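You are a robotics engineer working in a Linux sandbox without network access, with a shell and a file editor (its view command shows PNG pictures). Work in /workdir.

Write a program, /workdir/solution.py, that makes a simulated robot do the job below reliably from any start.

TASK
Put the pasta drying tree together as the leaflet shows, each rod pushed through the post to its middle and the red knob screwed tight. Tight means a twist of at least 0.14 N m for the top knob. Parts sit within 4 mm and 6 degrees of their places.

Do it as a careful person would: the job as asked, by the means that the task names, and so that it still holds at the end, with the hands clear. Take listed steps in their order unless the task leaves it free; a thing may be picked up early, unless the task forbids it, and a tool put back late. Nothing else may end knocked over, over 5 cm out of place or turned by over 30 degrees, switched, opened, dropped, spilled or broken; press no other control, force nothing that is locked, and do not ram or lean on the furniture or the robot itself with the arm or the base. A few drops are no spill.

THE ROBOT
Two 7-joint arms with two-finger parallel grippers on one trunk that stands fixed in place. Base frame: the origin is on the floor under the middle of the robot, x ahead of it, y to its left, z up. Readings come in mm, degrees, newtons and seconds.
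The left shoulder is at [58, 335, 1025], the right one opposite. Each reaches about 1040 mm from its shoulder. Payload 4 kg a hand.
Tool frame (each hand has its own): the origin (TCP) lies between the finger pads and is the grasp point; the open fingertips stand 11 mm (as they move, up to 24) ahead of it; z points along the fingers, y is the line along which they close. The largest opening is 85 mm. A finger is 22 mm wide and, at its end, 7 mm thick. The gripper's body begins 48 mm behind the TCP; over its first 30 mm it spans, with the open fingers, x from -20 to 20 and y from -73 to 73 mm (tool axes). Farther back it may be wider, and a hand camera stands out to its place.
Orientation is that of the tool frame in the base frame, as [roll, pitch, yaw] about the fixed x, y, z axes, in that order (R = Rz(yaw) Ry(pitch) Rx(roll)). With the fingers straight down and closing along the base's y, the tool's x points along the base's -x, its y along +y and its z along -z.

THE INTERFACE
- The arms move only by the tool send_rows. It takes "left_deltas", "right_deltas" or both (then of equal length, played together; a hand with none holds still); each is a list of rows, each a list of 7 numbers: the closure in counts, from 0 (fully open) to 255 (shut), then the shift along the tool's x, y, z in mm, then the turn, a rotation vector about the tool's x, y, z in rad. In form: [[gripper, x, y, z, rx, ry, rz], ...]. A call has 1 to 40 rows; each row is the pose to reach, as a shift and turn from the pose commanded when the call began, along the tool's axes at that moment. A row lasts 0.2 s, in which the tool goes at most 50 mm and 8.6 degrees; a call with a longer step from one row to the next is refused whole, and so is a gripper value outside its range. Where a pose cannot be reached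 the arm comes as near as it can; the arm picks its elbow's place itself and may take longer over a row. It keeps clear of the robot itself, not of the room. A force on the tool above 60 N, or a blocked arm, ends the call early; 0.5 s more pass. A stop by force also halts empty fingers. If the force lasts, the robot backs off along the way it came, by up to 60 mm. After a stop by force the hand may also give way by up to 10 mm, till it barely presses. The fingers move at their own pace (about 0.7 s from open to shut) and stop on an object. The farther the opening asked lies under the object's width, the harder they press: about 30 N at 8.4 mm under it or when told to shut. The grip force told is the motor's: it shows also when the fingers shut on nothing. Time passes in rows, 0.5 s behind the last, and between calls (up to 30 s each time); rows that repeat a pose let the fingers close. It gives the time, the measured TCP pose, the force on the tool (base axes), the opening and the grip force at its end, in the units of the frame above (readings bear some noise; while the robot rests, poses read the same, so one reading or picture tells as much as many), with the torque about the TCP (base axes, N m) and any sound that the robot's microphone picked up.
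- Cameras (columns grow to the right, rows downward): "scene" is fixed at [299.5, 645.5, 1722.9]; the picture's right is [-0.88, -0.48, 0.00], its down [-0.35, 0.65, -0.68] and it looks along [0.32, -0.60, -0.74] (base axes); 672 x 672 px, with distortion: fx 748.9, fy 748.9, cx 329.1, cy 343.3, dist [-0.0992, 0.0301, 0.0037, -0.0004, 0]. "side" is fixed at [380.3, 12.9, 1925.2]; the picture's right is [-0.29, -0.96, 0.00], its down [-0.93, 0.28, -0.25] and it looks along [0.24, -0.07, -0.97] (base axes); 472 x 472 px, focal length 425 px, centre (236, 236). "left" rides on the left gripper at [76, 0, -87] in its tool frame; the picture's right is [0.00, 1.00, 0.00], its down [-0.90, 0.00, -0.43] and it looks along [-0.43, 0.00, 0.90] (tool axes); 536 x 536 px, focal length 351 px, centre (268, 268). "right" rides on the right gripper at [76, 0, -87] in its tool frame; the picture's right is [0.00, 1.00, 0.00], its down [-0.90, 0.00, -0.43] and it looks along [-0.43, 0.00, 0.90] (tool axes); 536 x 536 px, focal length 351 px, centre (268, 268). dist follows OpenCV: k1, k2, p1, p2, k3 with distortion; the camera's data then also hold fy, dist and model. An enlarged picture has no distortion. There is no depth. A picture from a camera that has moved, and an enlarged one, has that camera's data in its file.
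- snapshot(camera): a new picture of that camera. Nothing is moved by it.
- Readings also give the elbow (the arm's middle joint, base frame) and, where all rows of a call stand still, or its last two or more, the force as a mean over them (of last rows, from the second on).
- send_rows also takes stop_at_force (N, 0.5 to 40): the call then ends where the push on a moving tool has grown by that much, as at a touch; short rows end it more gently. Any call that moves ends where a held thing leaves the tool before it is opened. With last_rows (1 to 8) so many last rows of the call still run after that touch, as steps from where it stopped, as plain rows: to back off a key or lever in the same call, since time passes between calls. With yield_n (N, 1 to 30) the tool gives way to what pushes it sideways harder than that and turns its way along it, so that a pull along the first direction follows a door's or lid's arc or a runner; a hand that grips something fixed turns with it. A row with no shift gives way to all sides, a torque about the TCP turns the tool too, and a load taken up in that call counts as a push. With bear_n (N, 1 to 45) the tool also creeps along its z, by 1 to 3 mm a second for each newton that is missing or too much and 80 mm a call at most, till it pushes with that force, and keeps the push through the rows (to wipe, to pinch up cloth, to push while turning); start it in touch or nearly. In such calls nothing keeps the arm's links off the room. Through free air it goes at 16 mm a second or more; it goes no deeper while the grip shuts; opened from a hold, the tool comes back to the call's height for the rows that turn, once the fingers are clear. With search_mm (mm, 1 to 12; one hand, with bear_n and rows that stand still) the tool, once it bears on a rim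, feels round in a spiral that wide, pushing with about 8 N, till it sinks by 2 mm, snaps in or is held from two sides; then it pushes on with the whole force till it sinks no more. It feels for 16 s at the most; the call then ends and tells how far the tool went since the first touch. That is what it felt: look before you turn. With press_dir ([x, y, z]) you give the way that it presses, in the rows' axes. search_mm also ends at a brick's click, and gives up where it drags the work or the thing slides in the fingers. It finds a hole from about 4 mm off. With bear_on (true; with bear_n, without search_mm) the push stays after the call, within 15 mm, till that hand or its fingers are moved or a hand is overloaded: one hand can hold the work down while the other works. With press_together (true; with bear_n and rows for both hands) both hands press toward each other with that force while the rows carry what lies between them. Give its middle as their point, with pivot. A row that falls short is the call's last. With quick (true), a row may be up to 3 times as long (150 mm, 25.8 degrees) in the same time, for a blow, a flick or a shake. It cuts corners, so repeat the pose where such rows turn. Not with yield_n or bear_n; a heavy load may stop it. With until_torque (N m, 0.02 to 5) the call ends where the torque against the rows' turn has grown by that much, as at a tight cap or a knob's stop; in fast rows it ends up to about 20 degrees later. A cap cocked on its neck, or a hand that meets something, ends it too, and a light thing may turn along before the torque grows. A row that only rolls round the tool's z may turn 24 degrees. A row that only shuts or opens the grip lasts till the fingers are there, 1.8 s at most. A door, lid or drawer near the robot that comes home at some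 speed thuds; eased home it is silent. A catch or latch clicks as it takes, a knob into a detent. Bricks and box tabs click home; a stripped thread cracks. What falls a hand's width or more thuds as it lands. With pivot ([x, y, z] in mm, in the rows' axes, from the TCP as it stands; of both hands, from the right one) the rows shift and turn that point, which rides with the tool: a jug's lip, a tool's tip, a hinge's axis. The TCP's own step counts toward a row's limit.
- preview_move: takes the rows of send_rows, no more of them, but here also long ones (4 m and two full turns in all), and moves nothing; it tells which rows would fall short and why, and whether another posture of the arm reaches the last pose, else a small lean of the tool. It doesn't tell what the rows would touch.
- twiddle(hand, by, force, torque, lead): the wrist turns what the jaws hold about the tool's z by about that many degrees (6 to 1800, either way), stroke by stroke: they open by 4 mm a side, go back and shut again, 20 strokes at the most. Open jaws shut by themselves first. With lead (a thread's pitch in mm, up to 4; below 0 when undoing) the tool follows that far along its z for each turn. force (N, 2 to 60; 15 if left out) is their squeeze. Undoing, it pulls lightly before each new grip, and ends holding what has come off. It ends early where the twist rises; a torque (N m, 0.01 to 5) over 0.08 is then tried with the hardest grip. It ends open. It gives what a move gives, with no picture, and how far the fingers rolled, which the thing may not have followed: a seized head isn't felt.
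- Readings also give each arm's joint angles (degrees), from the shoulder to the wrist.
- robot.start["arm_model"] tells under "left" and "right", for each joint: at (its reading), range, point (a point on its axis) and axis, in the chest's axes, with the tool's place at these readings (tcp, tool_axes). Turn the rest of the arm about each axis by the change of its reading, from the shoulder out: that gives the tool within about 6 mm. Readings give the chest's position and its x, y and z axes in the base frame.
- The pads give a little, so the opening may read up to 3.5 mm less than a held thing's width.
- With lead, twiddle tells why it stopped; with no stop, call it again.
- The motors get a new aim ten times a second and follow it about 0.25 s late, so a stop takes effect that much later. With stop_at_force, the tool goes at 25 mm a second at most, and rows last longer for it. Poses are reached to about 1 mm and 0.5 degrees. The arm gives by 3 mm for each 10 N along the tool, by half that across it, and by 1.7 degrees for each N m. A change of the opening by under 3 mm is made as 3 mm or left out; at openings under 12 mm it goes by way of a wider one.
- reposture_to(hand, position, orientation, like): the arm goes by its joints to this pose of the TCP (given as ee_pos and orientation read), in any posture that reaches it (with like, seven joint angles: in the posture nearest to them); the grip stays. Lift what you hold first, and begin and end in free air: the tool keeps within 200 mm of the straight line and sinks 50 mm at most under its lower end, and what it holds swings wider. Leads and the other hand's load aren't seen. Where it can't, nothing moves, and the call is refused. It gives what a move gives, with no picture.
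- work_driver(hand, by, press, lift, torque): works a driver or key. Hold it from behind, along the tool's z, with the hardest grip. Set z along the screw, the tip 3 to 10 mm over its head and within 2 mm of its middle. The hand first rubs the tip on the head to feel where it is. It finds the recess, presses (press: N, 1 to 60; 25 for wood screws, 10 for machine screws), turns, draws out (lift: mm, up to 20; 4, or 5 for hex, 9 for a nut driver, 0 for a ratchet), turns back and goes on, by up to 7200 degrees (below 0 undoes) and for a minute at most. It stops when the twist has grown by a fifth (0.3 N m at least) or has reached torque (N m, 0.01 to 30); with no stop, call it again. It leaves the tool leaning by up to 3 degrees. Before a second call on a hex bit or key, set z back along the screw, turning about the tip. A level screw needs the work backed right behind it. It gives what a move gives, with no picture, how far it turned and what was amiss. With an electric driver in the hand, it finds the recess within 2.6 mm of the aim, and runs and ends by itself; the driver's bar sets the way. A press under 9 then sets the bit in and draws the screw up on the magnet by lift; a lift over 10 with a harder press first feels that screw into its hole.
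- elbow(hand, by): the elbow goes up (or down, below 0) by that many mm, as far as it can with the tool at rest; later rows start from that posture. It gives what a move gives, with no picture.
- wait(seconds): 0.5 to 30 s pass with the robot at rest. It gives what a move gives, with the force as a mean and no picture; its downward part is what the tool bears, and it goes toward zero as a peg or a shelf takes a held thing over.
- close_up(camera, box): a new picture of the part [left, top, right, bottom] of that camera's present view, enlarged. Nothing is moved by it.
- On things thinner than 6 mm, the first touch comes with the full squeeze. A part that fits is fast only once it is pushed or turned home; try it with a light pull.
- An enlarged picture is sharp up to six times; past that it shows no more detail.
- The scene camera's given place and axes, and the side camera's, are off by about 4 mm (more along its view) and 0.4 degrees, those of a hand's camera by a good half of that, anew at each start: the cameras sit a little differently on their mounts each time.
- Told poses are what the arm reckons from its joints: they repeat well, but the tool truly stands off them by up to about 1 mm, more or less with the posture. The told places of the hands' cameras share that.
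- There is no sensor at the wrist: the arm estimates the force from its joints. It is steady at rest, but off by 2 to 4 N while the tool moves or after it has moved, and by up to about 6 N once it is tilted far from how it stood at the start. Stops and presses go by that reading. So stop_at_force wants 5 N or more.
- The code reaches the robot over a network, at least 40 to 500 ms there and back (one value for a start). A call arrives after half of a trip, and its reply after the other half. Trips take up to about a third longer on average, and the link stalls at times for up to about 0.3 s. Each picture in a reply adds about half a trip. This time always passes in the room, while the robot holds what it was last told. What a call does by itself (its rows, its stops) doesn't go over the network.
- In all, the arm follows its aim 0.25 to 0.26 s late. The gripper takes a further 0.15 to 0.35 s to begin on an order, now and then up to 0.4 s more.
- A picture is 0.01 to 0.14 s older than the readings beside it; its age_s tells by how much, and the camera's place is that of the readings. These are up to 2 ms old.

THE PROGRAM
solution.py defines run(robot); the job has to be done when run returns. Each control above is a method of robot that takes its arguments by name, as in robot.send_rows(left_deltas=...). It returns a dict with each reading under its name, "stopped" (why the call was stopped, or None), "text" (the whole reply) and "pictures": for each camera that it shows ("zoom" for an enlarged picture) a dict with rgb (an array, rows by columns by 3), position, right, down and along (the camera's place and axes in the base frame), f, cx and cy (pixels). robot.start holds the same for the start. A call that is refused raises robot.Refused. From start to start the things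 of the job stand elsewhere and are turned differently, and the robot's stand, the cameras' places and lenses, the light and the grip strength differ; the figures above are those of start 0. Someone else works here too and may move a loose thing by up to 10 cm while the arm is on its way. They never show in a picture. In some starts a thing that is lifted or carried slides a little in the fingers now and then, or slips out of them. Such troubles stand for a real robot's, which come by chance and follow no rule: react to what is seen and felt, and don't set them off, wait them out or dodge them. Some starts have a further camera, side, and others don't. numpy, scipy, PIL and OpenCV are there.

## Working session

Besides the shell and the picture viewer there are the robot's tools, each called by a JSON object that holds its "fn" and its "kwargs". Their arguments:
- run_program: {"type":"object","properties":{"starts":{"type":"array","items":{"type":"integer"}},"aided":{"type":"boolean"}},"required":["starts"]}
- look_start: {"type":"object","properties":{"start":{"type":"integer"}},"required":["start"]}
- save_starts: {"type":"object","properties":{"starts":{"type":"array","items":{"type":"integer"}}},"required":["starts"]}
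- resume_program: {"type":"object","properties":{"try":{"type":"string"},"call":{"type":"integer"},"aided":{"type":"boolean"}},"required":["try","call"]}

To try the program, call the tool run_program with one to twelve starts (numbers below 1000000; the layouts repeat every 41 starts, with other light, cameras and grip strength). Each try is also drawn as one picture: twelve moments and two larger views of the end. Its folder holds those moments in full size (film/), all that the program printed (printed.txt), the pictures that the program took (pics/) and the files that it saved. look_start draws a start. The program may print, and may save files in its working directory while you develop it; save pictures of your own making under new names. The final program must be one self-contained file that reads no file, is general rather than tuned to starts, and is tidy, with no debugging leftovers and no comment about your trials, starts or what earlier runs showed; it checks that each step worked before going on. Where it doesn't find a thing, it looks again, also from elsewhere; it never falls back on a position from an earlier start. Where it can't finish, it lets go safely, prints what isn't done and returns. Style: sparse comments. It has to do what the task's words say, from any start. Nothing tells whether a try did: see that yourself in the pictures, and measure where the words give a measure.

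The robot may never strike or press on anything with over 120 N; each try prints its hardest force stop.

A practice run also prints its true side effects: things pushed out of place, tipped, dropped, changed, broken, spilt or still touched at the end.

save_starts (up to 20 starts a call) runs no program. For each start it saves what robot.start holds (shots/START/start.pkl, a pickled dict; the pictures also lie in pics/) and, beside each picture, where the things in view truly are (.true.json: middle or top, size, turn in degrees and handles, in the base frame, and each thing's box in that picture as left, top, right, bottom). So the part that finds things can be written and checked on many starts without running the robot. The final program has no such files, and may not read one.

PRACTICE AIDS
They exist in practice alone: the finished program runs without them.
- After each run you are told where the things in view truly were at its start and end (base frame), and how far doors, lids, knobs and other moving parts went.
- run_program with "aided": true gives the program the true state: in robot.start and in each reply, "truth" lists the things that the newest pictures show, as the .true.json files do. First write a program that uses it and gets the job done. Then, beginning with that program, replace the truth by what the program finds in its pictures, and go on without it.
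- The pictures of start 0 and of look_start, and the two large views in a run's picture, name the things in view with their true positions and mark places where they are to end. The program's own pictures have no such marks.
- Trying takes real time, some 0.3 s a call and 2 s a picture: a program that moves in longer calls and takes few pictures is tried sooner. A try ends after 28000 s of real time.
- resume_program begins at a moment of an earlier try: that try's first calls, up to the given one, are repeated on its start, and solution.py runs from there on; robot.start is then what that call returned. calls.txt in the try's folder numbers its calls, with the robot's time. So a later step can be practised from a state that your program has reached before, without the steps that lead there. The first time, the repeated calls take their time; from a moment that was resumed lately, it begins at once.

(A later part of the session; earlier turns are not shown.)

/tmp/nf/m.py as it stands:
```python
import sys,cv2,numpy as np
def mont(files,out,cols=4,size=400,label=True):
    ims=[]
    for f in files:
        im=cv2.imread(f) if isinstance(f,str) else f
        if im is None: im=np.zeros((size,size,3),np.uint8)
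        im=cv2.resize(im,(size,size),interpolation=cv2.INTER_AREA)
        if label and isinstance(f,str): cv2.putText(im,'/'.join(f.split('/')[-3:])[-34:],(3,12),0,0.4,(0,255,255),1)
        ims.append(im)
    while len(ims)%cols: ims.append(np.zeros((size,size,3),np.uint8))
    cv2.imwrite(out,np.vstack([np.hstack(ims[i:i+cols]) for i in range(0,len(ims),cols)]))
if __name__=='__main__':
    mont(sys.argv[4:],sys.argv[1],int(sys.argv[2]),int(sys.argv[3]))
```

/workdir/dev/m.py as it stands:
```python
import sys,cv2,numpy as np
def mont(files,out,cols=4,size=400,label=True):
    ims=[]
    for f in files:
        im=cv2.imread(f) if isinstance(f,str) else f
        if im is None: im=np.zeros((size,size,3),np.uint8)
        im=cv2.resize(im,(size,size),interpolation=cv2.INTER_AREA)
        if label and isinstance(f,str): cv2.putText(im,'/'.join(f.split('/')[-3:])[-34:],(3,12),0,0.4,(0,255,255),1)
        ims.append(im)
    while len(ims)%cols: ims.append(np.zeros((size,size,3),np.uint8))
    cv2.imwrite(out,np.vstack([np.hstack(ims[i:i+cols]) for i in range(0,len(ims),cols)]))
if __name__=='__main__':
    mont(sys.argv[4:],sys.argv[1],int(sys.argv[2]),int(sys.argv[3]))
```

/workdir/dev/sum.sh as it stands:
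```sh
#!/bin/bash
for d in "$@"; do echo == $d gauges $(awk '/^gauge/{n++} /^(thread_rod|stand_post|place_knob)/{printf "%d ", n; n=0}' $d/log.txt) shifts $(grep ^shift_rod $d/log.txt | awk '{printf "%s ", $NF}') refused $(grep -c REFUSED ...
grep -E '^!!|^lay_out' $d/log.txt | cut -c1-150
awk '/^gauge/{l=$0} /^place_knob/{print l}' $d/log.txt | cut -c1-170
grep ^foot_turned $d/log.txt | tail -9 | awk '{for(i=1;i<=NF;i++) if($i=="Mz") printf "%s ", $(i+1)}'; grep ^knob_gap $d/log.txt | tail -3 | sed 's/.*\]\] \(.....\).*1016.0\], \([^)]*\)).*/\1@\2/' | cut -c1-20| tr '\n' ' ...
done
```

{"fn": "run_program", "kwargs": {"starts": [44,53,54,55], "aided": true}}

```text
start 44: the program ran to its end; ended at 952 s after 515 calls; force stops 0; side effects: none; picture: runs/029_start44/film.png
truly, at the start (base frame, mm): marble foot middle [711.0, 64.0, 755.0], turned -81.0 degrees; drilled post middle [734.0, 250.0, 766.0], turned -86.0 degrees; drying rod middle [719.0, 453.0, 769.0], turned -86.0 degrees; drying rod middle [722.0, 408.0, 769.0], turned -86.0 degrees; drying rod middle [725.0, 363.0, 769.0], turned -86.0 degrees; drying rod middle [728.0, 318.0, 769.0], turned -86.0 degrees; drying rod middle [760.0, -375.0, 769.0], turned -86.0 degrees; drying rod middle [757.0, -330.0, 769.0], turned -86.0 degrees; drying rod middle [754.0, -285.0, 769.0], turned -86.0 degrees; drying rod middle [751.0, -241.0, 769.0], turned -86.0 degrees; top knob middle [718.0, -164.0, 770.0], turned 93.0 degrees; rod board middle [753.0, -271.0, 755.0], turned -86.0 degrees; post board middle [726.0, 348.0, 755.0], turned -86.0 degrees
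truly, at the end (base frame, mm): marble foot middle [711.0, 64.0, 755.0], turned -81.0 degrees; drilled post middle [711.0, 64.0, 877.0], turned -172.0 degrees; drying rod middle [711.0, 65.0, 930.0], turned -171.0 degrees; drying rod middle [711.0, 67.0, 970.0], turned -171.0 degrees; drying rod middle [711.0, 64.0, 890.0], turned -171.0 degrees; drying rod middle [711.0, 64.0, 850.0], turned -171.0 degrees; drying rod middle [711.0, 64.0, 950.0], turned -81.0 degrees; drying rod middle [711.0, 64.0, 910.0], turned -81.0 degrees; drying rod middle [710.0, 64.0, 870.0], turned -81.0 degrees; drying rod middle [710.0, 64.0, 830.0], turned -81.0 degrees; top knob middle [711.0, 64.0, 1016.0], turned 91.0 degrees; post board middle [726.0, 348.0, 755.0], turned -86.0 degrees
The tree is put together.
time 951.8 calls 515 cpu 45 MB 313

start 53: the program ran to its end; ended at 944 s after 524 calls; force stops 0; side effects: none; picture: runs/029_start53/film.png
truly, at the start (base frame, mm): marble foot middle [735.0, -51.0, 755.0], turned -126.0 degrees; drilled post middle [689.0, 159.0, 766.0], turned -88.0 degrees; drying rod middle [682.0, 362.0, 769.0], turned -88.0 degrees; drying rod middle [684.0, 317.0, 769.0], turned -88.0 degrees; drying rod middle [685.0, 272.0, 769.0], turned -88.0 degrees; drying rod middle [686.0, 227.0, 769.0], turned -88.0 degrees; drying rod middle [688.0, -441.0, 769.0], turned -91.0 degrees; drying rod middle [689.0, -396.0, 769.0], turned -91.0 degrees; drying rod middle [689.0, -351.0, 769.0], turned -91.0 degrees; drying rod middle [690.0, -306.0, 769.0], turned -91.0 degrees; top knob middle [758.0, -226.0, 770.0], turned -127.0 degrees; rod board middle [690.0, -336.0, 755.0], turned -91.0 degrees; post board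 middle [685.0, 257.0, 755.0], turned -88.0 degrees
truly, at the end (base frame, mm): marble foot middle [735.0, -51.0, 755.0], turned -126.0 degrees; drilled post middle [735.0, -51.0, 877.0], turned -126.0 degrees; drying rod middle [734.0, -50.0, 970.0], turned -128.0 degrees; drying rod middle [735.0, -51.0, 930.0], turned -128.0 degrees; drying rod middle [734.0, -50.0, 890.0], turned -127.0 degrees; drying rod middle [734.0, -51.0, 850.0], turned -127.0 degrees; drying rod middle [735.0, -51.0, 870.0], turned -37.0 degrees; drying rod middle [736.0, -50.0, 950.0], turned -37.0 degrees; drying rod middle [736.0, -51.0, 910.0], turned -37.0 degrees; drying rod middle [735.0, -51.0, 830.0], turned -37.0 degrees; top knob middle [735.0, -51.0, 1016.0], turned -128.0 degrees; rod board middle [690.0, -336.0, 755.0], turned -91.0 degrees
The tree is put together.
time 943.3 calls 524 cpu 49 MB 311

start 54: the program ran to its end; ended at 1144 s after 544 calls; force stops 0; side effects: none; picture: runs/029_start54/film.png
truly, at the start (base frame, mm): marble foot middle [688.0, 61.0, 755.0], turned -76.0 degrees; drilled post middle [673.0, 220.0, 766.0], turned -94.0 degrees; drying rod middle [688.0, 423.0, 769.0], turned -94.0 degrees; drying rod middle [685.0, 378.0, 769.0], turned -94.0 degrees; drying rod middle [681.0, 333.0, 769.0], turned -94.0 degrees; drying rod middle [678.0, 288.0, 769.0], turned -94.0 degrees; drying rod middle [680.0, -381.0, 769.0], turned -88.0 degrees; drying rod middle [679.0, -336.0, 769.0], turned -88.0 degrees; drying rod middle [678.0, -291.0, 769.0], turned -88.0 degrees; drying rod middle [677.0, -246.0, 769.0], turned -88.0 degrees; top knob middle [712.0, -121.0, 760.0], turned -124.0 degrees; post board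 middle [680.0, 318.0, 755.0], turned -94.0 degrees; rod board middle [677.0, -276.0, 755.0], turned -88.0 degrees
truly, at the end (base frame, mm): marble foot middle [688.0, 62.0, 755.0], turned -76.0 degrees; drilled post middle [688.0, 61.0, 877.0], turned -167.0 degrees; drying rod middle [688.0, 63.0, 850.0], turned -167.0 degrees; drying rod middle [688.0, 64.0, 930.0], turned -167.0 degrees; drying rod middle [688.0, 62.0, 970.0], turned -167.0 degrees; drying rod middle [688.0, 64.0, 890.0], turned -167.0 degrees; drying rod middle [687.0, 61.0, 950.0], turned -77.0 degrees; drying rod middle [688.0, 62.0, 910.0], turned -77.0 degrees; drying rod middle [687.0, 62.0, 870.0], turned -77.0 degrees; drying rod middle [688.0, 62.0, 830.0], turned -77.0 degrees; top knob middle [688.0, 61.0, 1016.0], turned -140.0 degrees; post board middle [680.0, 317.0, 755.0], turned -94.0 degrees; rod board middle [677.0, -276.0, 755.0], turned -88.0 degrees
The tree is put together.
time 1143.2 calls 544 cpu 47 MB 323

start 55: the program ran to its end; ended at 1153 s after 633 calls; force stops 0; side effects: none; picture: runs/029_start55/film.png
truly, at the start (base frame, mm): marble foot middle [667.0, 67.0, 755.0], turned -91.0 degrees; drilled post middle [686.0, 222.0, 766.0], turned -96.0 degrees; drying rod middle [706.0, 424.0, 769.0], turned -96.0 degrees; drying rod middle [701.0, 379.0, 769.0], turned -96.0 degrees; drying rod middle [697.0, 334.0, 769.0], turned -96.0 degrees; drying rod middle [692.0, 289.0, 769.0], turned -96.0 degrees; drying rod middle [677.0, -383.0, 769.0], turned -88.0 degrees; drying rod middle [676.0, -338.0, 769.0], turned -88.0 degrees; drying rod middle [675.0, -293.0, 769.0], turned -88.0 degrees; drying rod middle [673.0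, -248.0, 769.0], turned -88.0 degrees; top knob middle [639.0, -131.0, 760.0], turned 172.0 degrees; post board middle [695.0, 319.0, 755.0], turned -96.0 degrees; rod board middle [674.0, -278.0, 755.0], turned -88.0 degrees
truly, at the end (base frame, mm): marble foot middle [667.0, 67.0, 755.0], turned -91.0 degrees; drilled post middle [667.0, 67.0, 877.0], turned 178.0 degrees; drying rod middle [667.0, 67.0, 830.0], turned -92.0 degrees; drying rod middle [667.0, 67.0, 870.0], turned -92.0 degrees; drying rod middle [668.0, 67.0, 950.0], turned -92.0 degrees; drying rod middle [665.0, 68.0, 910.0], turned -92.0 degrees; drying rod middle [667.0, 69.0, 970.0], turned -2.0 degrees; drying rod middle [667.0, 69.0, 930.0], turned -2.0 degrees; drying rod middle [667.0, 69.0, 890.0], turned -2.0 degrees; drying rod middle [667.0, 69.0, 850.0], turned -2.0 degrees; top knob middle [667.0, 67.0, 1016.0], turned 156.0 degrees; post board middle [695.0, 319.0, 755.0], turned -96.0 degrees; rod board middle [674.0, -279.0, 755.0], turned -88.0 degrees
fit rod 6: rod 6 doesn't go into the post
The tree is put together.
time 1152.9 calls 633 cpu 62 MB 316
```

```bash
cd /workdir && dev/sum.sh runs/029*; grep -n -B3 -A25 "^!! thread_rod" runs/029_start55/log.txt | cut -c1-220 | head -20; awk '/^thread_rod/{n++} n==5' runs/029_start55/log.txt | cut -c1-230 | head -90
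```

```text
== runs/029_start44 gauges 2 1 1 1 1 1 1 1 1 2 shifts refused 1 footturn 0 blind 0
gauge call 320 t=577.1 cpu 0.4 [[78, 100], [97, 99]] base [ 0.5  1.5 -0.3] held [-0.8  0.2 -0.2] grip [ 0.9  0.5 -0.1  0.9 -0.5  0.2] basetilt 0.1
0.3 0.18 0.11 0.15 0.09 0.43 0.23 0.02 0.26 0.003@156.0 -0.23@91.0 -0.20@91.0 
== runs/029_start53 gauges 2 1 1 1 1 1 2 1 2 2 shifts 6 refused 0 footturn 0 blind 0
gauge call 333 t=602.7 cpu 0.4 [[81, 100], [98, 97]] base [-0.3  0.1 -0.3] held [-0.2 -0.6  0.5] grip [ 0.3 -0.4 -0.1  0.2 -0.2 -0.3] basetilt 0.3
0.12 0.45 0.22 0.34 0.39 0.13 0.71 0.3 0.16 0.188@-37.0 -0.12@-128.0 -0.06@-128.0 
== runs/029_start54 gauges 2 1 1 1 1 1 1 1 1 2 shifts 7 refused 1 footturn 0 blind 0
gauge call 336 t=703.4 cpu 0.4 [[84, 76], [100, 97]] base [-0.6 -0.8 -0.3] held [-1.  -1.3  0.4] grip [-0.3 -0.1 -0.3  0.2  0.3  0.2] basetilt 0.3
0.18 0.33 0.69 0.56 0.76 0.67 0.52 1.0 0.67 0.788@-38.0 0.448@-123.0 0.364@-140.0 
== runs/029_start55 gauges 2 1 2 1 1 1 8 1 1 2 shifts 1 3 5 7 refused 0 footturn 0 blind 0
!! thread_rod call 274 t=510.6: rod 6 doesn't go into the post
!! measure_rods call 302 t=572.5: rod 6 isn't to be seen in the post
gauge call 398 t=754.5 cpu 0.4 [[89, 100], [98, 100]] base [-0.6 -0.6 -0.4] held [-0.4 -1.1  0. ] grip [ 0.1  0.7  0.7  0.5  0.3 -0. ] basetilt 0.2
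0.25 0.24 0.04 0.19 0.36 0.77 0.49 0.34 0.53 knob_gap call 530 t= -0.21@-140.0 -0.43@156.0 
175-  271 send r [666.6, -150.0, 943.5] F [-0.2, -0.2, 0.4] M [-0.06, 0.09, 0.02] 9.7 [-11  52 -42  58  11  71  71]  
176-  272 send r [667.6, -133.1, 943.8] F [-0.1, -4.1, 1.9] M [0.03, -0.03, 0.08] 9.7 [ -9  53 -42  57  12  71  69]  
177-unmoved call 273 t=508.1 cpu 0.0 False [[18]] base [ 2.6 -8.4 -0. ] held [0.2 2.1 1.1]
178:!! thread_rod call 274 t=510.6: rod 6 doesn't go into the post
179-  278 send r [622.5, -340.7, 780.2] F [-1.6, 0.1, 1.6] M [-0.04, -0.23, 0.07] 9.7 [ -4  42  -2 108  -4   6   8] stopped in row 14 (right hand): the force on the tool changed by as much as was asked; the commanded pos
180-let_go call 280 t=524.6 cpu 0.1 
181-  281 repo l [656.2, 292.9, 935.1] F [2.5, -0.3, -0.3] M [0.02, 0.24, 0.12] 85.1 [  7  34  27 119  65 -50 -10]  dq 34 dt 2.6 miss 2
182-  282 repo l [697.3, 363.8, 1066.0] F [2.8, 0.8, 0.2] M [-0.04, 0.24, 0.13] 85.1 [ 39  24  52 114  43 -17  -8]  dq 33 dt 2.6 miss 3
183-  283 repo l [522.5, 281.0, 1124.7] F [1.6, 0.3, 1.8] M [0.11, 0.3, 0.15] 85.1 [109  10 114 104 -14  48   8]  dq 70 dt 4.2 miss 11
184-watch call 284 t=534.0 cpu 0.1 left wanted 0 got 0/72 q [109  10 114 104 -14  48   8]
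185-  286 repo l [521.4, 367.0, 1047.5] F [2.7, 1.4, 0.5] M [-0.2, 0.47, 0.03] 85.1 [ 31  14  54  99 -28  61  58]  dq 78 dt 4.9 miss 3
186-  287 repo l [528.2, 475.8, 1069.1] F [1.9, 0.8, 1.2] M [0.06, 0.29, -0.1] 85.1 [-45  24   0  91 -49  77 112]  dq 77 dt 4.2 miss 1
187-watch call 288 t=543.1 cpu 0.1 left wanted -50 got -50/57 q [-45  24   0  91 -49  77 112]
188-  291 repo r [572.9, -272.1, 1012.1] F [-0.4, 0.1, 0.3] M [-0.01, 0.11, 0.04] 85.1 [ 56  17  51 108   1  31  -4]  dq 60 dt 3.5 miss 3
189-  292 repo r [504.5, -227.2, 1124.5] F [-0.5, 0.5, 1.0] M [-0.05, 0.11, 0.04] 85.1 [122  11 117 104  -8  48  -4]  dq 66 dt 3.7 miss 11
190-watch call 293 t=552.4 cpu 0.1 right wanted 0 got -0/72 q [122  11 117 104  -8  48  -4]
191-  295 repo r [496.3, -325.8, 1032.7] F [-0.4, -0.6, 0.8] M [-0.05, 0.01, 0.1] 85.1 [ 41  12  58 104 -27  59  53]  dq 81 dt 5.0 miss 2
192-  296 repo r [510.3, -421.9, 1069.2] F [-1.0, 0.1, 1.9] M [-0.17, 0.24, -0.08] 85.1 [-41  18   0 100 -50  73 112]  dq 82 dt 4.4 miss 0
193-watch call 297 t=561.8 cpu 0.1 right wanted 50 got 50/57 q [-41  18   0 100 -50  73 112]
194-  299 repo l [656.1, 156.5, 1085.6] F [2.7, 1.0, 2.5] M [-0.01, 0.43, -0.05] 85.1 [  8  15  -3 108 -73  11  85]  dq 66 dt 6.7 miss 3
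thread_rod call 214 t=418.3 cpu 1.4 
plan_for call 214 t=418.3 cpu 0.3 right Hold(height=-45, pitch=-24, sink=12, rise=0) cost -26 at [ 675.5 -339.1  769. ] pick 2/66 place 89/66 roll 0
  216 repo r [542.5, -109.9, 878.4] F [-0.9, -1.0, 1.8] M [-0.05, -0.05, 0.13] 28.1 [-28  56 -50  92 -10  45  65]  dq 34 dt 2.5 miss 1
  217 repo r [567.6, -120.9, 963.9] F [-0.9, 0.0, 0.6] M [-0.13, 0.13, -0.04] 28.1 [ -4  25 -22 102 -16  31  30]  dq 35 dt 2.6 miss 1
  218 repo r [593.0, -342.5, 852.9] F [-0.1, 0.5, 1.2] M [-0.26, 0.07, 0.06] 28.1 [ -3  31  -1 112  -7  13  11]  dq 21 dt 1.9 miss 1
  222 send r [625.6, -341.4, 780.0] F [-0.7, -0.1, 0.5] M [-0.11, 0.01, 0.12] 28.1 [ -4  42  -2 108  -7   6  11]  
grasp call 223 t=432.9 cpu 0.2 [[100]] [-0.8 -0.1  0. ] gap 9.7
  228 repo l [461.5, 13.7, 1127.4] F [1.7, -0.7, -1.7] M [0.22, 0.34, 0.14] 85.1 [ 35  21 -12  68  12  83 -32]  dq 32 dt 2.5 miss 2
  229 repo l [769.9, 205.8, 1049.0] F [2.3, -2.4, 2.0] M [0.18, 0.37, 0.45] 85.1 [  8  29  -1  96  38  -3 -23]  dq 85 dt 5.2 miss 8
  230 repo l [571.1, 241.8, 1047.9] F [3.0, 1.4, 0.1] M [0.1, 0.0, -0.28] 85.1 [-18  36  11 125  78 -88 -28]  dq 85 dt 5.1 miss 3
  231 repo l [530.7, 218.5, 986.6] F [4.6, 2.8, 1.4] M [0.17, 0.07, -0.55] 85.1 [-27  43  -2 124  89 -81 -13]  dq 16 dt 1.6 miss 2
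watch call 232 t=456.1 cpu 0.3 left wanted -1 got -61/22 q [-27  43  -2 124  89 -81 -13]
gauge call 234 t=456.1 cpu 0.3 [[88, 7], [100, 92]] base [ 1.7 -1.2 -0.3] held [0.5 0.8 0.3] grip [-0.6 -0.7  1.3  0.  -0.1 -0.1] basetilt 0.3
  235 send r [665.6, -146.7, 943.7] F [0.5, -1.1, -0.2] M [0.02, 0.03, 0.08] 9.7 [-12  53 -43  59  11  70  71]  
  236 send r [666.7, -130.4, 944.1] F [-1.3, -3.5, 2.5] M [-0.08, -0.09, 0.19] 9.7 [-10  53 -42  57  11  70  69]  
unmoved call 237 t=461.4 cpu 0.0 False [[21]] base [ 0.1 -6.6  0.4] held [1.1 0.7 1.2]
gauge call 240 t=464.0 cpu 0.3 [[87, 0], [99, 97]] base [ 2.7 -1.7 -0.3] held [-0.2  1.9  1. ] grip [-1.  -0.2  2.6 -0.1 -0.3 -0.1] basetilt 0.2
  241 send r [666.3, -148.5, 942.1] F [-0.4, -1.2, 0.5] M [-0.02, -0.03, 0.02] 9.7 [-11  53 -42  58  11  70  71]  
  242 send r [667.0, -131.9, 943.0] F [-0.1, -5.3, 2.1] M [0.21, 0.09, 0.23] 9.7 [-10  53 -42  58  11  70  70]  
unmoved call 243 t=469.1 cpu 0.0 False [[21]] base [ 2.  -7.4  0.1] held [-0.1  1.4  1.4]
gauge call 246 t=471.8 cpu 0.3 [[89, 3], [100, 97]] base [ 3.1 -2.3 -0.4] held [0.3 2.1 2.1] grip [-1.6 -0.1  3.4 -0.1 -0.4 -0.1] basetilt 0.2
  247 send r [666.2, -149.1, 943.5] F [0.2, -1.0, 1.2] M [-0.01, 0.08, 0.15] 9.7 [-12  53 -43  59  12  70  70]  
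  248 send r [667.2, -132.2, 943.3] F [-1.5, -3.7, 1.7] M [0.1, -0.18, -0.06] 9.7 [-10  53 -43  58  12  70  69]  
unmoved call 249 t=477.0 cpu 0.0 False [[19]] base [ 2.4 -7.9  0.1] held [0.1 2.9 1.2]
gauge call 252 t=479.6 cpu 0.3 [[91, 7], [99, 95]] base [ 3.5 -2.5 -0.4] held [-0.2  2.6  1.8] grip [-1.8  0.   3.3 -0.2 -0.4 -0.1] basetilt 0.2
  253 send r [667.6, -149.9, 943.6] F [-0.3, -1.6, 1.2] M [0.03, -0.04, -0.11] 9.7 [-12  53 -43  58  12  70  70]  
  254 send r [668.2, -132.7, 944.3] F [-1.2, -4.3, 1.6] M [0.22, -0.1, 0.01] 9.7 [-10  53 -42  57  12  71  69]  
unmoved call 255 t=484.7 cpu 0.0 False [[21]] base [ 3.  -8.1 -0.1] held [0.  2.3 2. ]
gauge call 258 t=487.2 cpu 0.3 [[89, 7], [99, 84]] base [ 3.7 -2.9 -0.5] held [0.  2.5 2.1] grip [-2.  -0.   3.5 -0.1 -0.5 -0.1] basetilt 0.3
  259 send r [667.2, -149.8, 943.5] F [-1.0, -1.2, 0.4] M [0.03, -0.11, 0.03] 9.7 [-11  53 -42  58  11  70  71]  
  260 send r [667.1, -132.6, 944.0] F [-0.7, -2.0, 0.9] M [-0.08, -0.08, 0.17] 9.7 [-10  53 -42  58  11  70  69]  
unmoved call 261 t=492.5 cpu 0.0 False [[20]] base [ 2.8 -7.9 -0. ] held [-0.2  2.6  2.1]
gauge call 264 t=495.1 cpu 0.3 [[88, 3], [100, 97]] base [ 3.3 -2.7 -0.4] held [0.  2.7 2.1] grip [-1.9  0.1  3.4 -0.2 -0.4 -0.2] basetilt 0.2
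  265 send r [666.7, -149.6, 944.2] F [-0.2, -0.7, 0.1] M [0.0, -0.04, -0.06] 9.7 [-11  53 -42  58  11  71  70]  
  266 send r [667.7, -132.9, 944.0] F [-0.7, -3.3, 1.1] M [-0.03, -0.04, 0.02] 9.7 [ -9  53 -42  57  11  71  69]  
unmoved call 267 t=500.5 cpu 0.0 False [[23]] base [ 2.4 -8.5  0.1] held [-0.5  3.1  1.6]
gauge call 270 t=503.0 cpu 0.3 [[88, 7], [99, 84]] base [ 3.5 -2.7 -0.4] held [-0.4  2.6  1.9] grip [-1.6  0.2  3.6 -0.2 -0.5 -0.2] basetilt 0.3
  271 send r [666.6, -150.0, 943.5] F [-0.2, -0.2, 0.4] M [-0.06, 0.09, 0.02] 9.7 [-11  52 -42  58  11  71  71]  
  272 send r [667.6, -133.1, 943.8] F [-0.1, -4.1, 1.9] M [0.03, -0.03, 0.08] 9.7 [ -9  53 -42  57  12  71  69]  
unmoved call 273 t=508.1 cpu 0.0 False [[18]] base [ 2.6 -8.4 -0. ] held [0.2 2.1 1.1]
!! thread_rod call 274 t=510.6: rod 6 doesn't go into the post
  278 send r [622.5, -340.7, 780.2] F [-1.6, 0.1, 1.6] M [-0.04, -0.23, 0.07] 9.7 [ -4  42  -2 108  -4   6   8] stopped in row 14 (right hand): the force on the tool changed by as much as was asked; the commanded pose now lies on 
let_go call 280 t=524.6 cpu 0.1 
  281 repo l [656.2, 292.9, 935.1] F [2.5, -0.3, -0.3] M [0.02, 0.24, 0.12] 85.1 [  7  34  27 119  65 -50 -10]  dq 34 dt 2.6 miss 2
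  282 repo l [697.3, 363.8, 1066.0] F [2.8, 0.8, 0.2] M [-0.04, 0.24, 0.13] 85.1 [ 39  24  52 114  43 -17  -8]  dq 33 dt 2.6 miss 3
  283 repo l [522.5, 281.0, 1124.7] F [1.6, 0.3, 1.8] M [0.11, 0.3, 0.15] 85.1 [109  10 114 104 -14  48   8]  dq 70 dt 4.2 miss 11
watch call 284 t=534.0 cpu 0.1 left wanted 0 got 0/72 q [109  10 114 104 -14  48   8]
  286 repo l [521.4, 367.0, 1047.5] F [2.7, 1.4, 0.5] M [-0.2, 0.47, 0.03] 85.1 [ 31  14  54  99 -28  61  58]  dq 78 dt 4.9 miss 3
  287 repo l [528.2, 475.8, 1069.1] F [1.9, 0.8, 1.2] M [0.06, 0.29, -0.1] 85.1 [-45  24   0  91 -49  77 112]  dq 77 dt 4.2 miss 1
watch call 288 t=543.1 cpu 0.1 left wanted -50 got -50/57 q [-45  24   0  91 -49  77 112]
  291 repo r [572.9, -272.1, 1012.1] F [-0.4, 0.1, 0.3] M [-0.01, 0.11, 0.04] 85.1 [ 56  17  51 108   1  31  -4]  dq 60 dt 3.5 miss 3
  292 repo r [504.5, -227.2, 1124.5] F [-0.5, 0.5, 1.0] M [-0.05, 0.11, 0.04] 85.1 [122  11 117 104  -8  48  -4]  dq 66 dt 3.7 miss 11
watch call 293 t=552.4 cpu 0.1 right wanted 0 got -0/72 q [122  11 117 104  -8  48  -4]
  295 repo r [496.3, -325.8, 1032.7] F [-0.4, -0.6, 0.8] M [-0.05, 0.01, 0.1] 85.1 [ 41  12  58 104 -27  59  53]  dq 81 dt 5.0 miss 2
  296 repo r [510.3, -421.9, 1069.2] F [-1.0, 0.1, 1.9] M [-0.17, 0.24, -0.08] 85.1 [-41  18   0 100 -50  73 112]  dq 82 dt 4.4 miss 0
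watch call 297 t=561.8 cpu 0.1 right wanted 50 got 50/57 q [-41  18   0 100 -50  73 112]
  299 repo l [656.1, 156.5, 1085.6] F [2.7, 1.0, 2.5] M [-0.01, 0.43, -0.05] 85.1 [  8  15  -3 108 -73  11  85]  dq 66 dt 6.7 miss 3
  300 repo l [441.0, 69.0, 1082.5] F [1.8, -1.4, 2.1] M [0.02, 0.36, 0.35] 85.1 [  61    6   -5  124 -101  -54   60]  dq 65 dt 4.0 miss 5
watch call 301 t=572.5 cpu 0.1 left wanted -1 got -0/45 q [  61    6   -5  124 -101  -54   60]
!! measure_rods call 302 t=572.5: rod 6 isn't to be seen in the post
identify call 302 t=572.5 cpu 10.4 True foot [667.   66.6 769.9] 89 post [667.2  66.5 870.8] standing True loose 3 odd [] fitted 5 knob (array([ 637.9, -132.1,  762. ]), 0, array([-1.1, -1.1,  0. ]))
plan_for call 302 t=572.5 cpu 0.3 right Hold(height=-45, pitch=-24, sink=12, rise=0) cost -26 at [ 671.4 -340.1  769. ] pick 2/66 place 89/66 roll 0
  304 repo r [527.9, -410.5, 916.6] F [-0.2, -0.6, 1.2] M [-0.07, 0.02, 0.09] 27.6 [-22  24   1 106 -29  44  62]  dq 50 dt 3.4 miss 1
  305 repo r [588.9, -342.4, 853.0] F [-1.8, 0.6, 0.6] M [-0.14, -0.21, 0.0] 28.1 [ -3  31   0 112  -6  13  10]  dq 52 dt 3.5 miss 1
  309 send r [621.6, -341.7, 780.0] F [-1.0, 0.5, 1.6] M [-0.16, 0.04, 0.05] 28.1 [ -3  42  -2 109  -6   5  10]  
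grasp call 310 t=595.7 cpu 0.1 [[100]] [-1.1  0.   0. ] gap 9.7
  314 repo l [600.6, 126.7, 1175.7] F [2.0, -0.3, 1.7] M [-0.05, 0.35, 0.26] 85.1 [ 41  15  -2 124 -53 -60  42]  dq 48 dt 3.4 miss 2
  315 repo l [674.6, 143.8, 1185.4] F [3.6, 0.7, 1.5] M [-0.12, 0.18, -0.01] 85.1 [ 18  24  -1 124  -6 -67  23]  dq 48 dt 3.2 miss 1
  316 repo l [659.7, 169.0, 1093.0] F [5.8, 0.8, 1.8] M [0.32, 0.25, -0.18] 85.1 [ -3  34   0 124  41 -75   5]  dq 47 dt 3.3 miss 1
  317 repo l [530.9, 218.8, 986.4] F [3.9, 2.1, 0.1] M [0.07, 0.05, -0.49] 85.1 [-26  43   1 124  89 -83 -13]  dq 47 dt 3.2 miss 1
watch call 318 t=615.7 cpu 0.1 left wanted -1 got -61/22 q [-26  43   1 124  89 -83 -13]
gauge call 320 t=615.7 cpu 0.3 [[88, 10], [100, 95]] base [ 1.6 -1.3 -0.3] held [-0.  -0.3  0.4] grip [-1.1 -0.3  2.2 -0.1 -0.2  0.1] basetilt 0.3
  321 send r [666.3, -147.1, 944.4] F [0.0, -0.7, 0.6] M [0.01, -0.05, -0.01] 9.7 [-11  53 -43  58  11  71  70]  
  322 send r [665.8, -127.6, 943.6] F [-0.7, 0.0, 0.7] M [-0.08, -0.01, 0.04] 9.7 [ -9  53 -42  57  11  70  69]  
unmoved call 323 t=621.0 cpu 0.1 True [[100]] base [ 2.5 -1.3 -0.5] held [-0.5  0.4  0.9]
  324 send r [668.2, 13.8, 942.1] F [-0.2, -0.7, 1.4] M [-0.06, -0.02, -0.03] 9.7 [  8  58 -39  45  12  72  59]  
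measure_rods call 327 t=631.3 cpu 0.1 [[96]] [ 0.5 -0.2 -0.2 -0.3 -0.2 -1.1] [array([1.6, 0.3, 0.4])]
```

```bash
cd /workdir && ls runs/029_start55 | grep -E 'gauge|unmoved' | grep jpg | sed -n 1,60p | tr '\n' ' '; grep -E '^(watch|gauge|unmoved|measure)' runs/029_start55/log.txt | cut -c1-200 | sed -n 12,50p
```

```text
v009_gauge.jpg v010_gauge.jpg v011_gauge.jpg v012_gauge.jpg v014_gauge.jpg v015_gauge.jpg v016_unmoved.jpg v019_gauge.jpg v020_gauge.jpg v021_gauge.jpg v022_gauge.jpg v023_unmoved.jpg v026_gauge.jpg v027_gauge.jpg v028_unmoved.jpg v031_gauge.jpg v032_gauge.jpg v033_unmoved.jpg v036_gauge.jpg v037_gauge.jpg v038_unmoved.jpg v041_gauge.jpg v042_gauge.jpg v043_unmoved.jpg v044_gauge.jpg v045_gauge.jpg v046_unmoved.jpg v047_gauge.jpg v048_gauge.jpg v049_unmoved.jpg v050_gauge.jpg v051_gauge.jpg v052_unmoved.jpg v053_gauge.jpg v054_gauge.jpg v055_unmoved.jpg v056_gauge.jpg v057_gauge.jpg v058_unmoved.jpg v059_gauge.jpg v060_gauge.jpg v061_unmoved.jpg v069_gauge.jpg v070_gauge.jpg v071_unmoved.jpg v074_gauge.jpg v075_gauge.jpg v076_unmoved.jpg v079_gauge.jpg v080_gauge.jpg v081_unmoved.jpg v084_gauge.jpg v085_gauge.jpg v086_gauge.jpg v087_gauge.jpg watch call 46 t=94.2 cpu 0.1 left wanted -50 got -50/57 q [-45  24   0  91 -49  77 112]
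watch call 50 t=103.8 cpu 0.1 right wanted 0 got -0/72 q [122  11 116 104  -7  48  -5]
watch call 54 t=113.3 cpu 0.1 right wanted 50 got 50/57 q [-41  17   0 101 -51  72 112]
watch call 57 t=134.6 cpu 0.1 right wanted 64 got 64/50 q [-66  62 -67 107   0  30  86]
watch call 61 t=142.6 cpu 0.1 right wanted -26 got -26/63 q [ 15  53 -59 104 -92 -84  45]
watch call 65 t=149.5 cpu 0.1 right wanted 19 got 19/63 q [ 18  24   0 135   0 -20   0]
watch call 79 t=178.7 cpu 0.1 right wanted -1 got 59/32 q [ -8  54  -2 124  66 -70  -1]
gauge call 81 t=178.7 cpu 0.6 [[88, 0], [98, 88]] base [ 0.5  0.  -0.1] held [ 0.9 -0.1  1.2] grip [ 0.9  0.  -0.8 -0.1 -0.5 -0. ] basetilt 0.0
gauge call 84 t=181.6 cpu 0.6 [[88, 0], [91, 93]] base [ 0.7  0.2 -0.1] held [ 0.8 -0.4  0.3] grip [ 0.7 -0.  -1.  -0.2 -0.3 -0.1] basetilt 0.0
watch call 103 t=218.7 cpu 0.1 right wanted 89 got 89/22 q [-23  66  -6  83 114 -89 -30]
gauge call 105 t=218.7 cpu 0.3 [[89, 3], [73, 100]] base [ 0.7 -0.5  0.4] held [ 0.  -0.1 -0.4] grip [ 0.3 -0.4 -0.7  0.1  0.   0.1] basetilt 0.1
unmoved call 108 t=224.3 cpu 0.0 True [[78]] base [ 0.4 -0.5  1. ] held [-0.8 -0.2  0.5]
measure_rods call 112 t=234.3 cpu 0.1 [[89]] [0.5] [array([0.5, 0.7, 0.7])]
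watch call 127 t=262.9 cpu 0.1 left wanted -0 got -1/47 q [  44   27  -37  115   86   70 -131]
gauge call 129 t=262.9 cpu 0.4 [[85, 20], [91, 98]] base [ 1.  -0.6 -0.1] held [-0.2 -0.6 -0.5] grip [ 5.9 -0.3  0.5 -0.1  9.   0.1] basetilt 0.2
gauge call 132 t=265.0 cpu 0.3 [[85, 67], [88, 89]] base [ 0.6 -0.5 -0.2] held [-0.4 -1.3 -0.7] grip [ 6.1 -0.6  0.5  0.   8.9  0.1] basetilt 0.2
unmoved call 135 t=270.4 cpu 0.1 True [[96]] base [ 1.8  0.1 -0. ] held [ 0.8 -0.3  0.2]
measure_rods call 139 t=280.7 cpu 0.1 [[99]] [ 0.5 -0.2] [array([ 0.9, -0.6,  0.1])]
watch call 155 t=312.8 cpu 0.2 right wanted 89 got 89/22 q [-52  86 -71  84  -9  58 107]
gauge call 157 t=312.8 cpu 0.3 [[82, 50], [77, 87]] base [ 0.1 -0.9  0.4] held [-0.1 -0.3  0. ] grip [-0.2 -0.6 -1.3  0.2 -0.3 -0.2] basetilt 0.4
unmoved call 160 t=318.1 cpu 0.0 True [[80]] base [-0.1 -1.2  1. ] held [-1.2 -0.3 -0.3]
measure_rods call 164 t=328.5 cpu 0.1 [[78]] [ 0.5 -0.2 -0.2] [array([-0.3, -1. ,  0.4])]
watch call 180 t=355.3 cpu 0.1 left wanted -0 got -0/47 q [  48   20  -30  111   79   66 -122]
gauge call 182 t=355.3 cpu 0.3 [[84, 67], [93, 87]] base [-0.7 -1.1 -0.1] held [-0.1 -0.2  0.1] grip [-0.4  0.1  0.7 -0.  -0.2  0. ] basetilt 0.1
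unmoved call 185 t=360.6 cpu 0.0 True [[89]] base [0.5 0.1 0. ] held [-0.3 -0.7  0.5]
measure_rods call 189 t=371.1 cpu 0.1 [[99]] [ 0.5 -0.2 -0.2 -0.3] [array([ 0.3, -0.5,  0.9])]
watch call 205 t=402.2 cpu 0.2 right wanted 89 got 89/22 q [-53  86 -78  84  -4  59  99]
gauge call 207 t=402.2 cpu 0.3 [[85, 3], [87, 100]] base [-0.3 -0.6  0. ] held [-0.8 -0.5  0.4] grip [ 0.2 -0.3 -1.3  0.1 -0.1 -0. ] basetilt 0.2
unmoved call 210 t=407.9 cpu 0.1 True [[89]] base [-0.3 -0.3  0.2] held [-0.6 -0.   0.3]
measure_rods call 214 t=418.3 cpu 0.1 [[84]] [ 0.5 -0.2 -0.2 -0.3 -0.2] [array([-0.3, -0.4,  0.7])]
watch call 232 t=456.1 cpu 0.3 left wanted -1 got -61/22 q [-27  43  -2 124  89 -81 -13]
gauge call 234 t=456.1 cpu 0.3 [[88, 7], [100, 92]] base [ 1.7 -1.2 -0.3] held [0.5 0.8 0.3] grip [-0.6 -0.7  1.3  0.  -0.1 -0.1] basetilt 0.3
unmoved call 237 t=461.4 cpu 0.0 False [[21]] base [ 0.1 -6.6  0.4] held [1.1 0.7 1.2]
gauge call 240 t=464.0 cpu 0.3 [[87, 0], [99, 97]] base [ 2.7 -1.7 -0.3] held [-0.2  1.9  1. ] grip [-1.  -0.2  2.6 -0.1 -0.3 -0.1] basetilt 0.2
unmoved call 243 t=469.1 cpu 0.0 False [[21]] base [ 2.  -7.4  0.1] held [-0.1  1.4  1.4]
gauge call 246 t=471.8 cpu 0.3 [[89, 3], [100, 97]] base [ 3.1 -2.3 -0.4] held [0.3 2.1 2.1] grip [-1.6 -0.1  3.4 -0.1 -0.4 -0.1] basetilt 0.2
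unmoved call 249 t=477.0 cpu 0.0 False [[19]] base [ 2.4 -7.9  0.1] held [0.1 2.9 1.2]
gauge call 252 t=479.6 cpu 0.3 [[91, 7], [99, 95]] base [ 3.5 -2.5 -0.4] held [-0.2  2.6  1.8] grip [-1.8  0.   3.3 -0.2 -0.4 -0.1] basetilt 0.2
unmoved call 255 t=484.7 cpu 0.0 False [[21]] base [ 3.  -8.1 -0.1] held [0.  2.3 2. ]
```

```bash
cd /workdir && R=runs/029_start55; python3 dev/m.py /tmp/a.png 3 520 $R/v041_gauge.jpg $R/v042_gauge.jpg $R/v043_unmoved.jpg $R/v044_gauge.jpg $R/v045_gauge.jpg $R/v069_gauge.jpg
```

```text
(no output)
```

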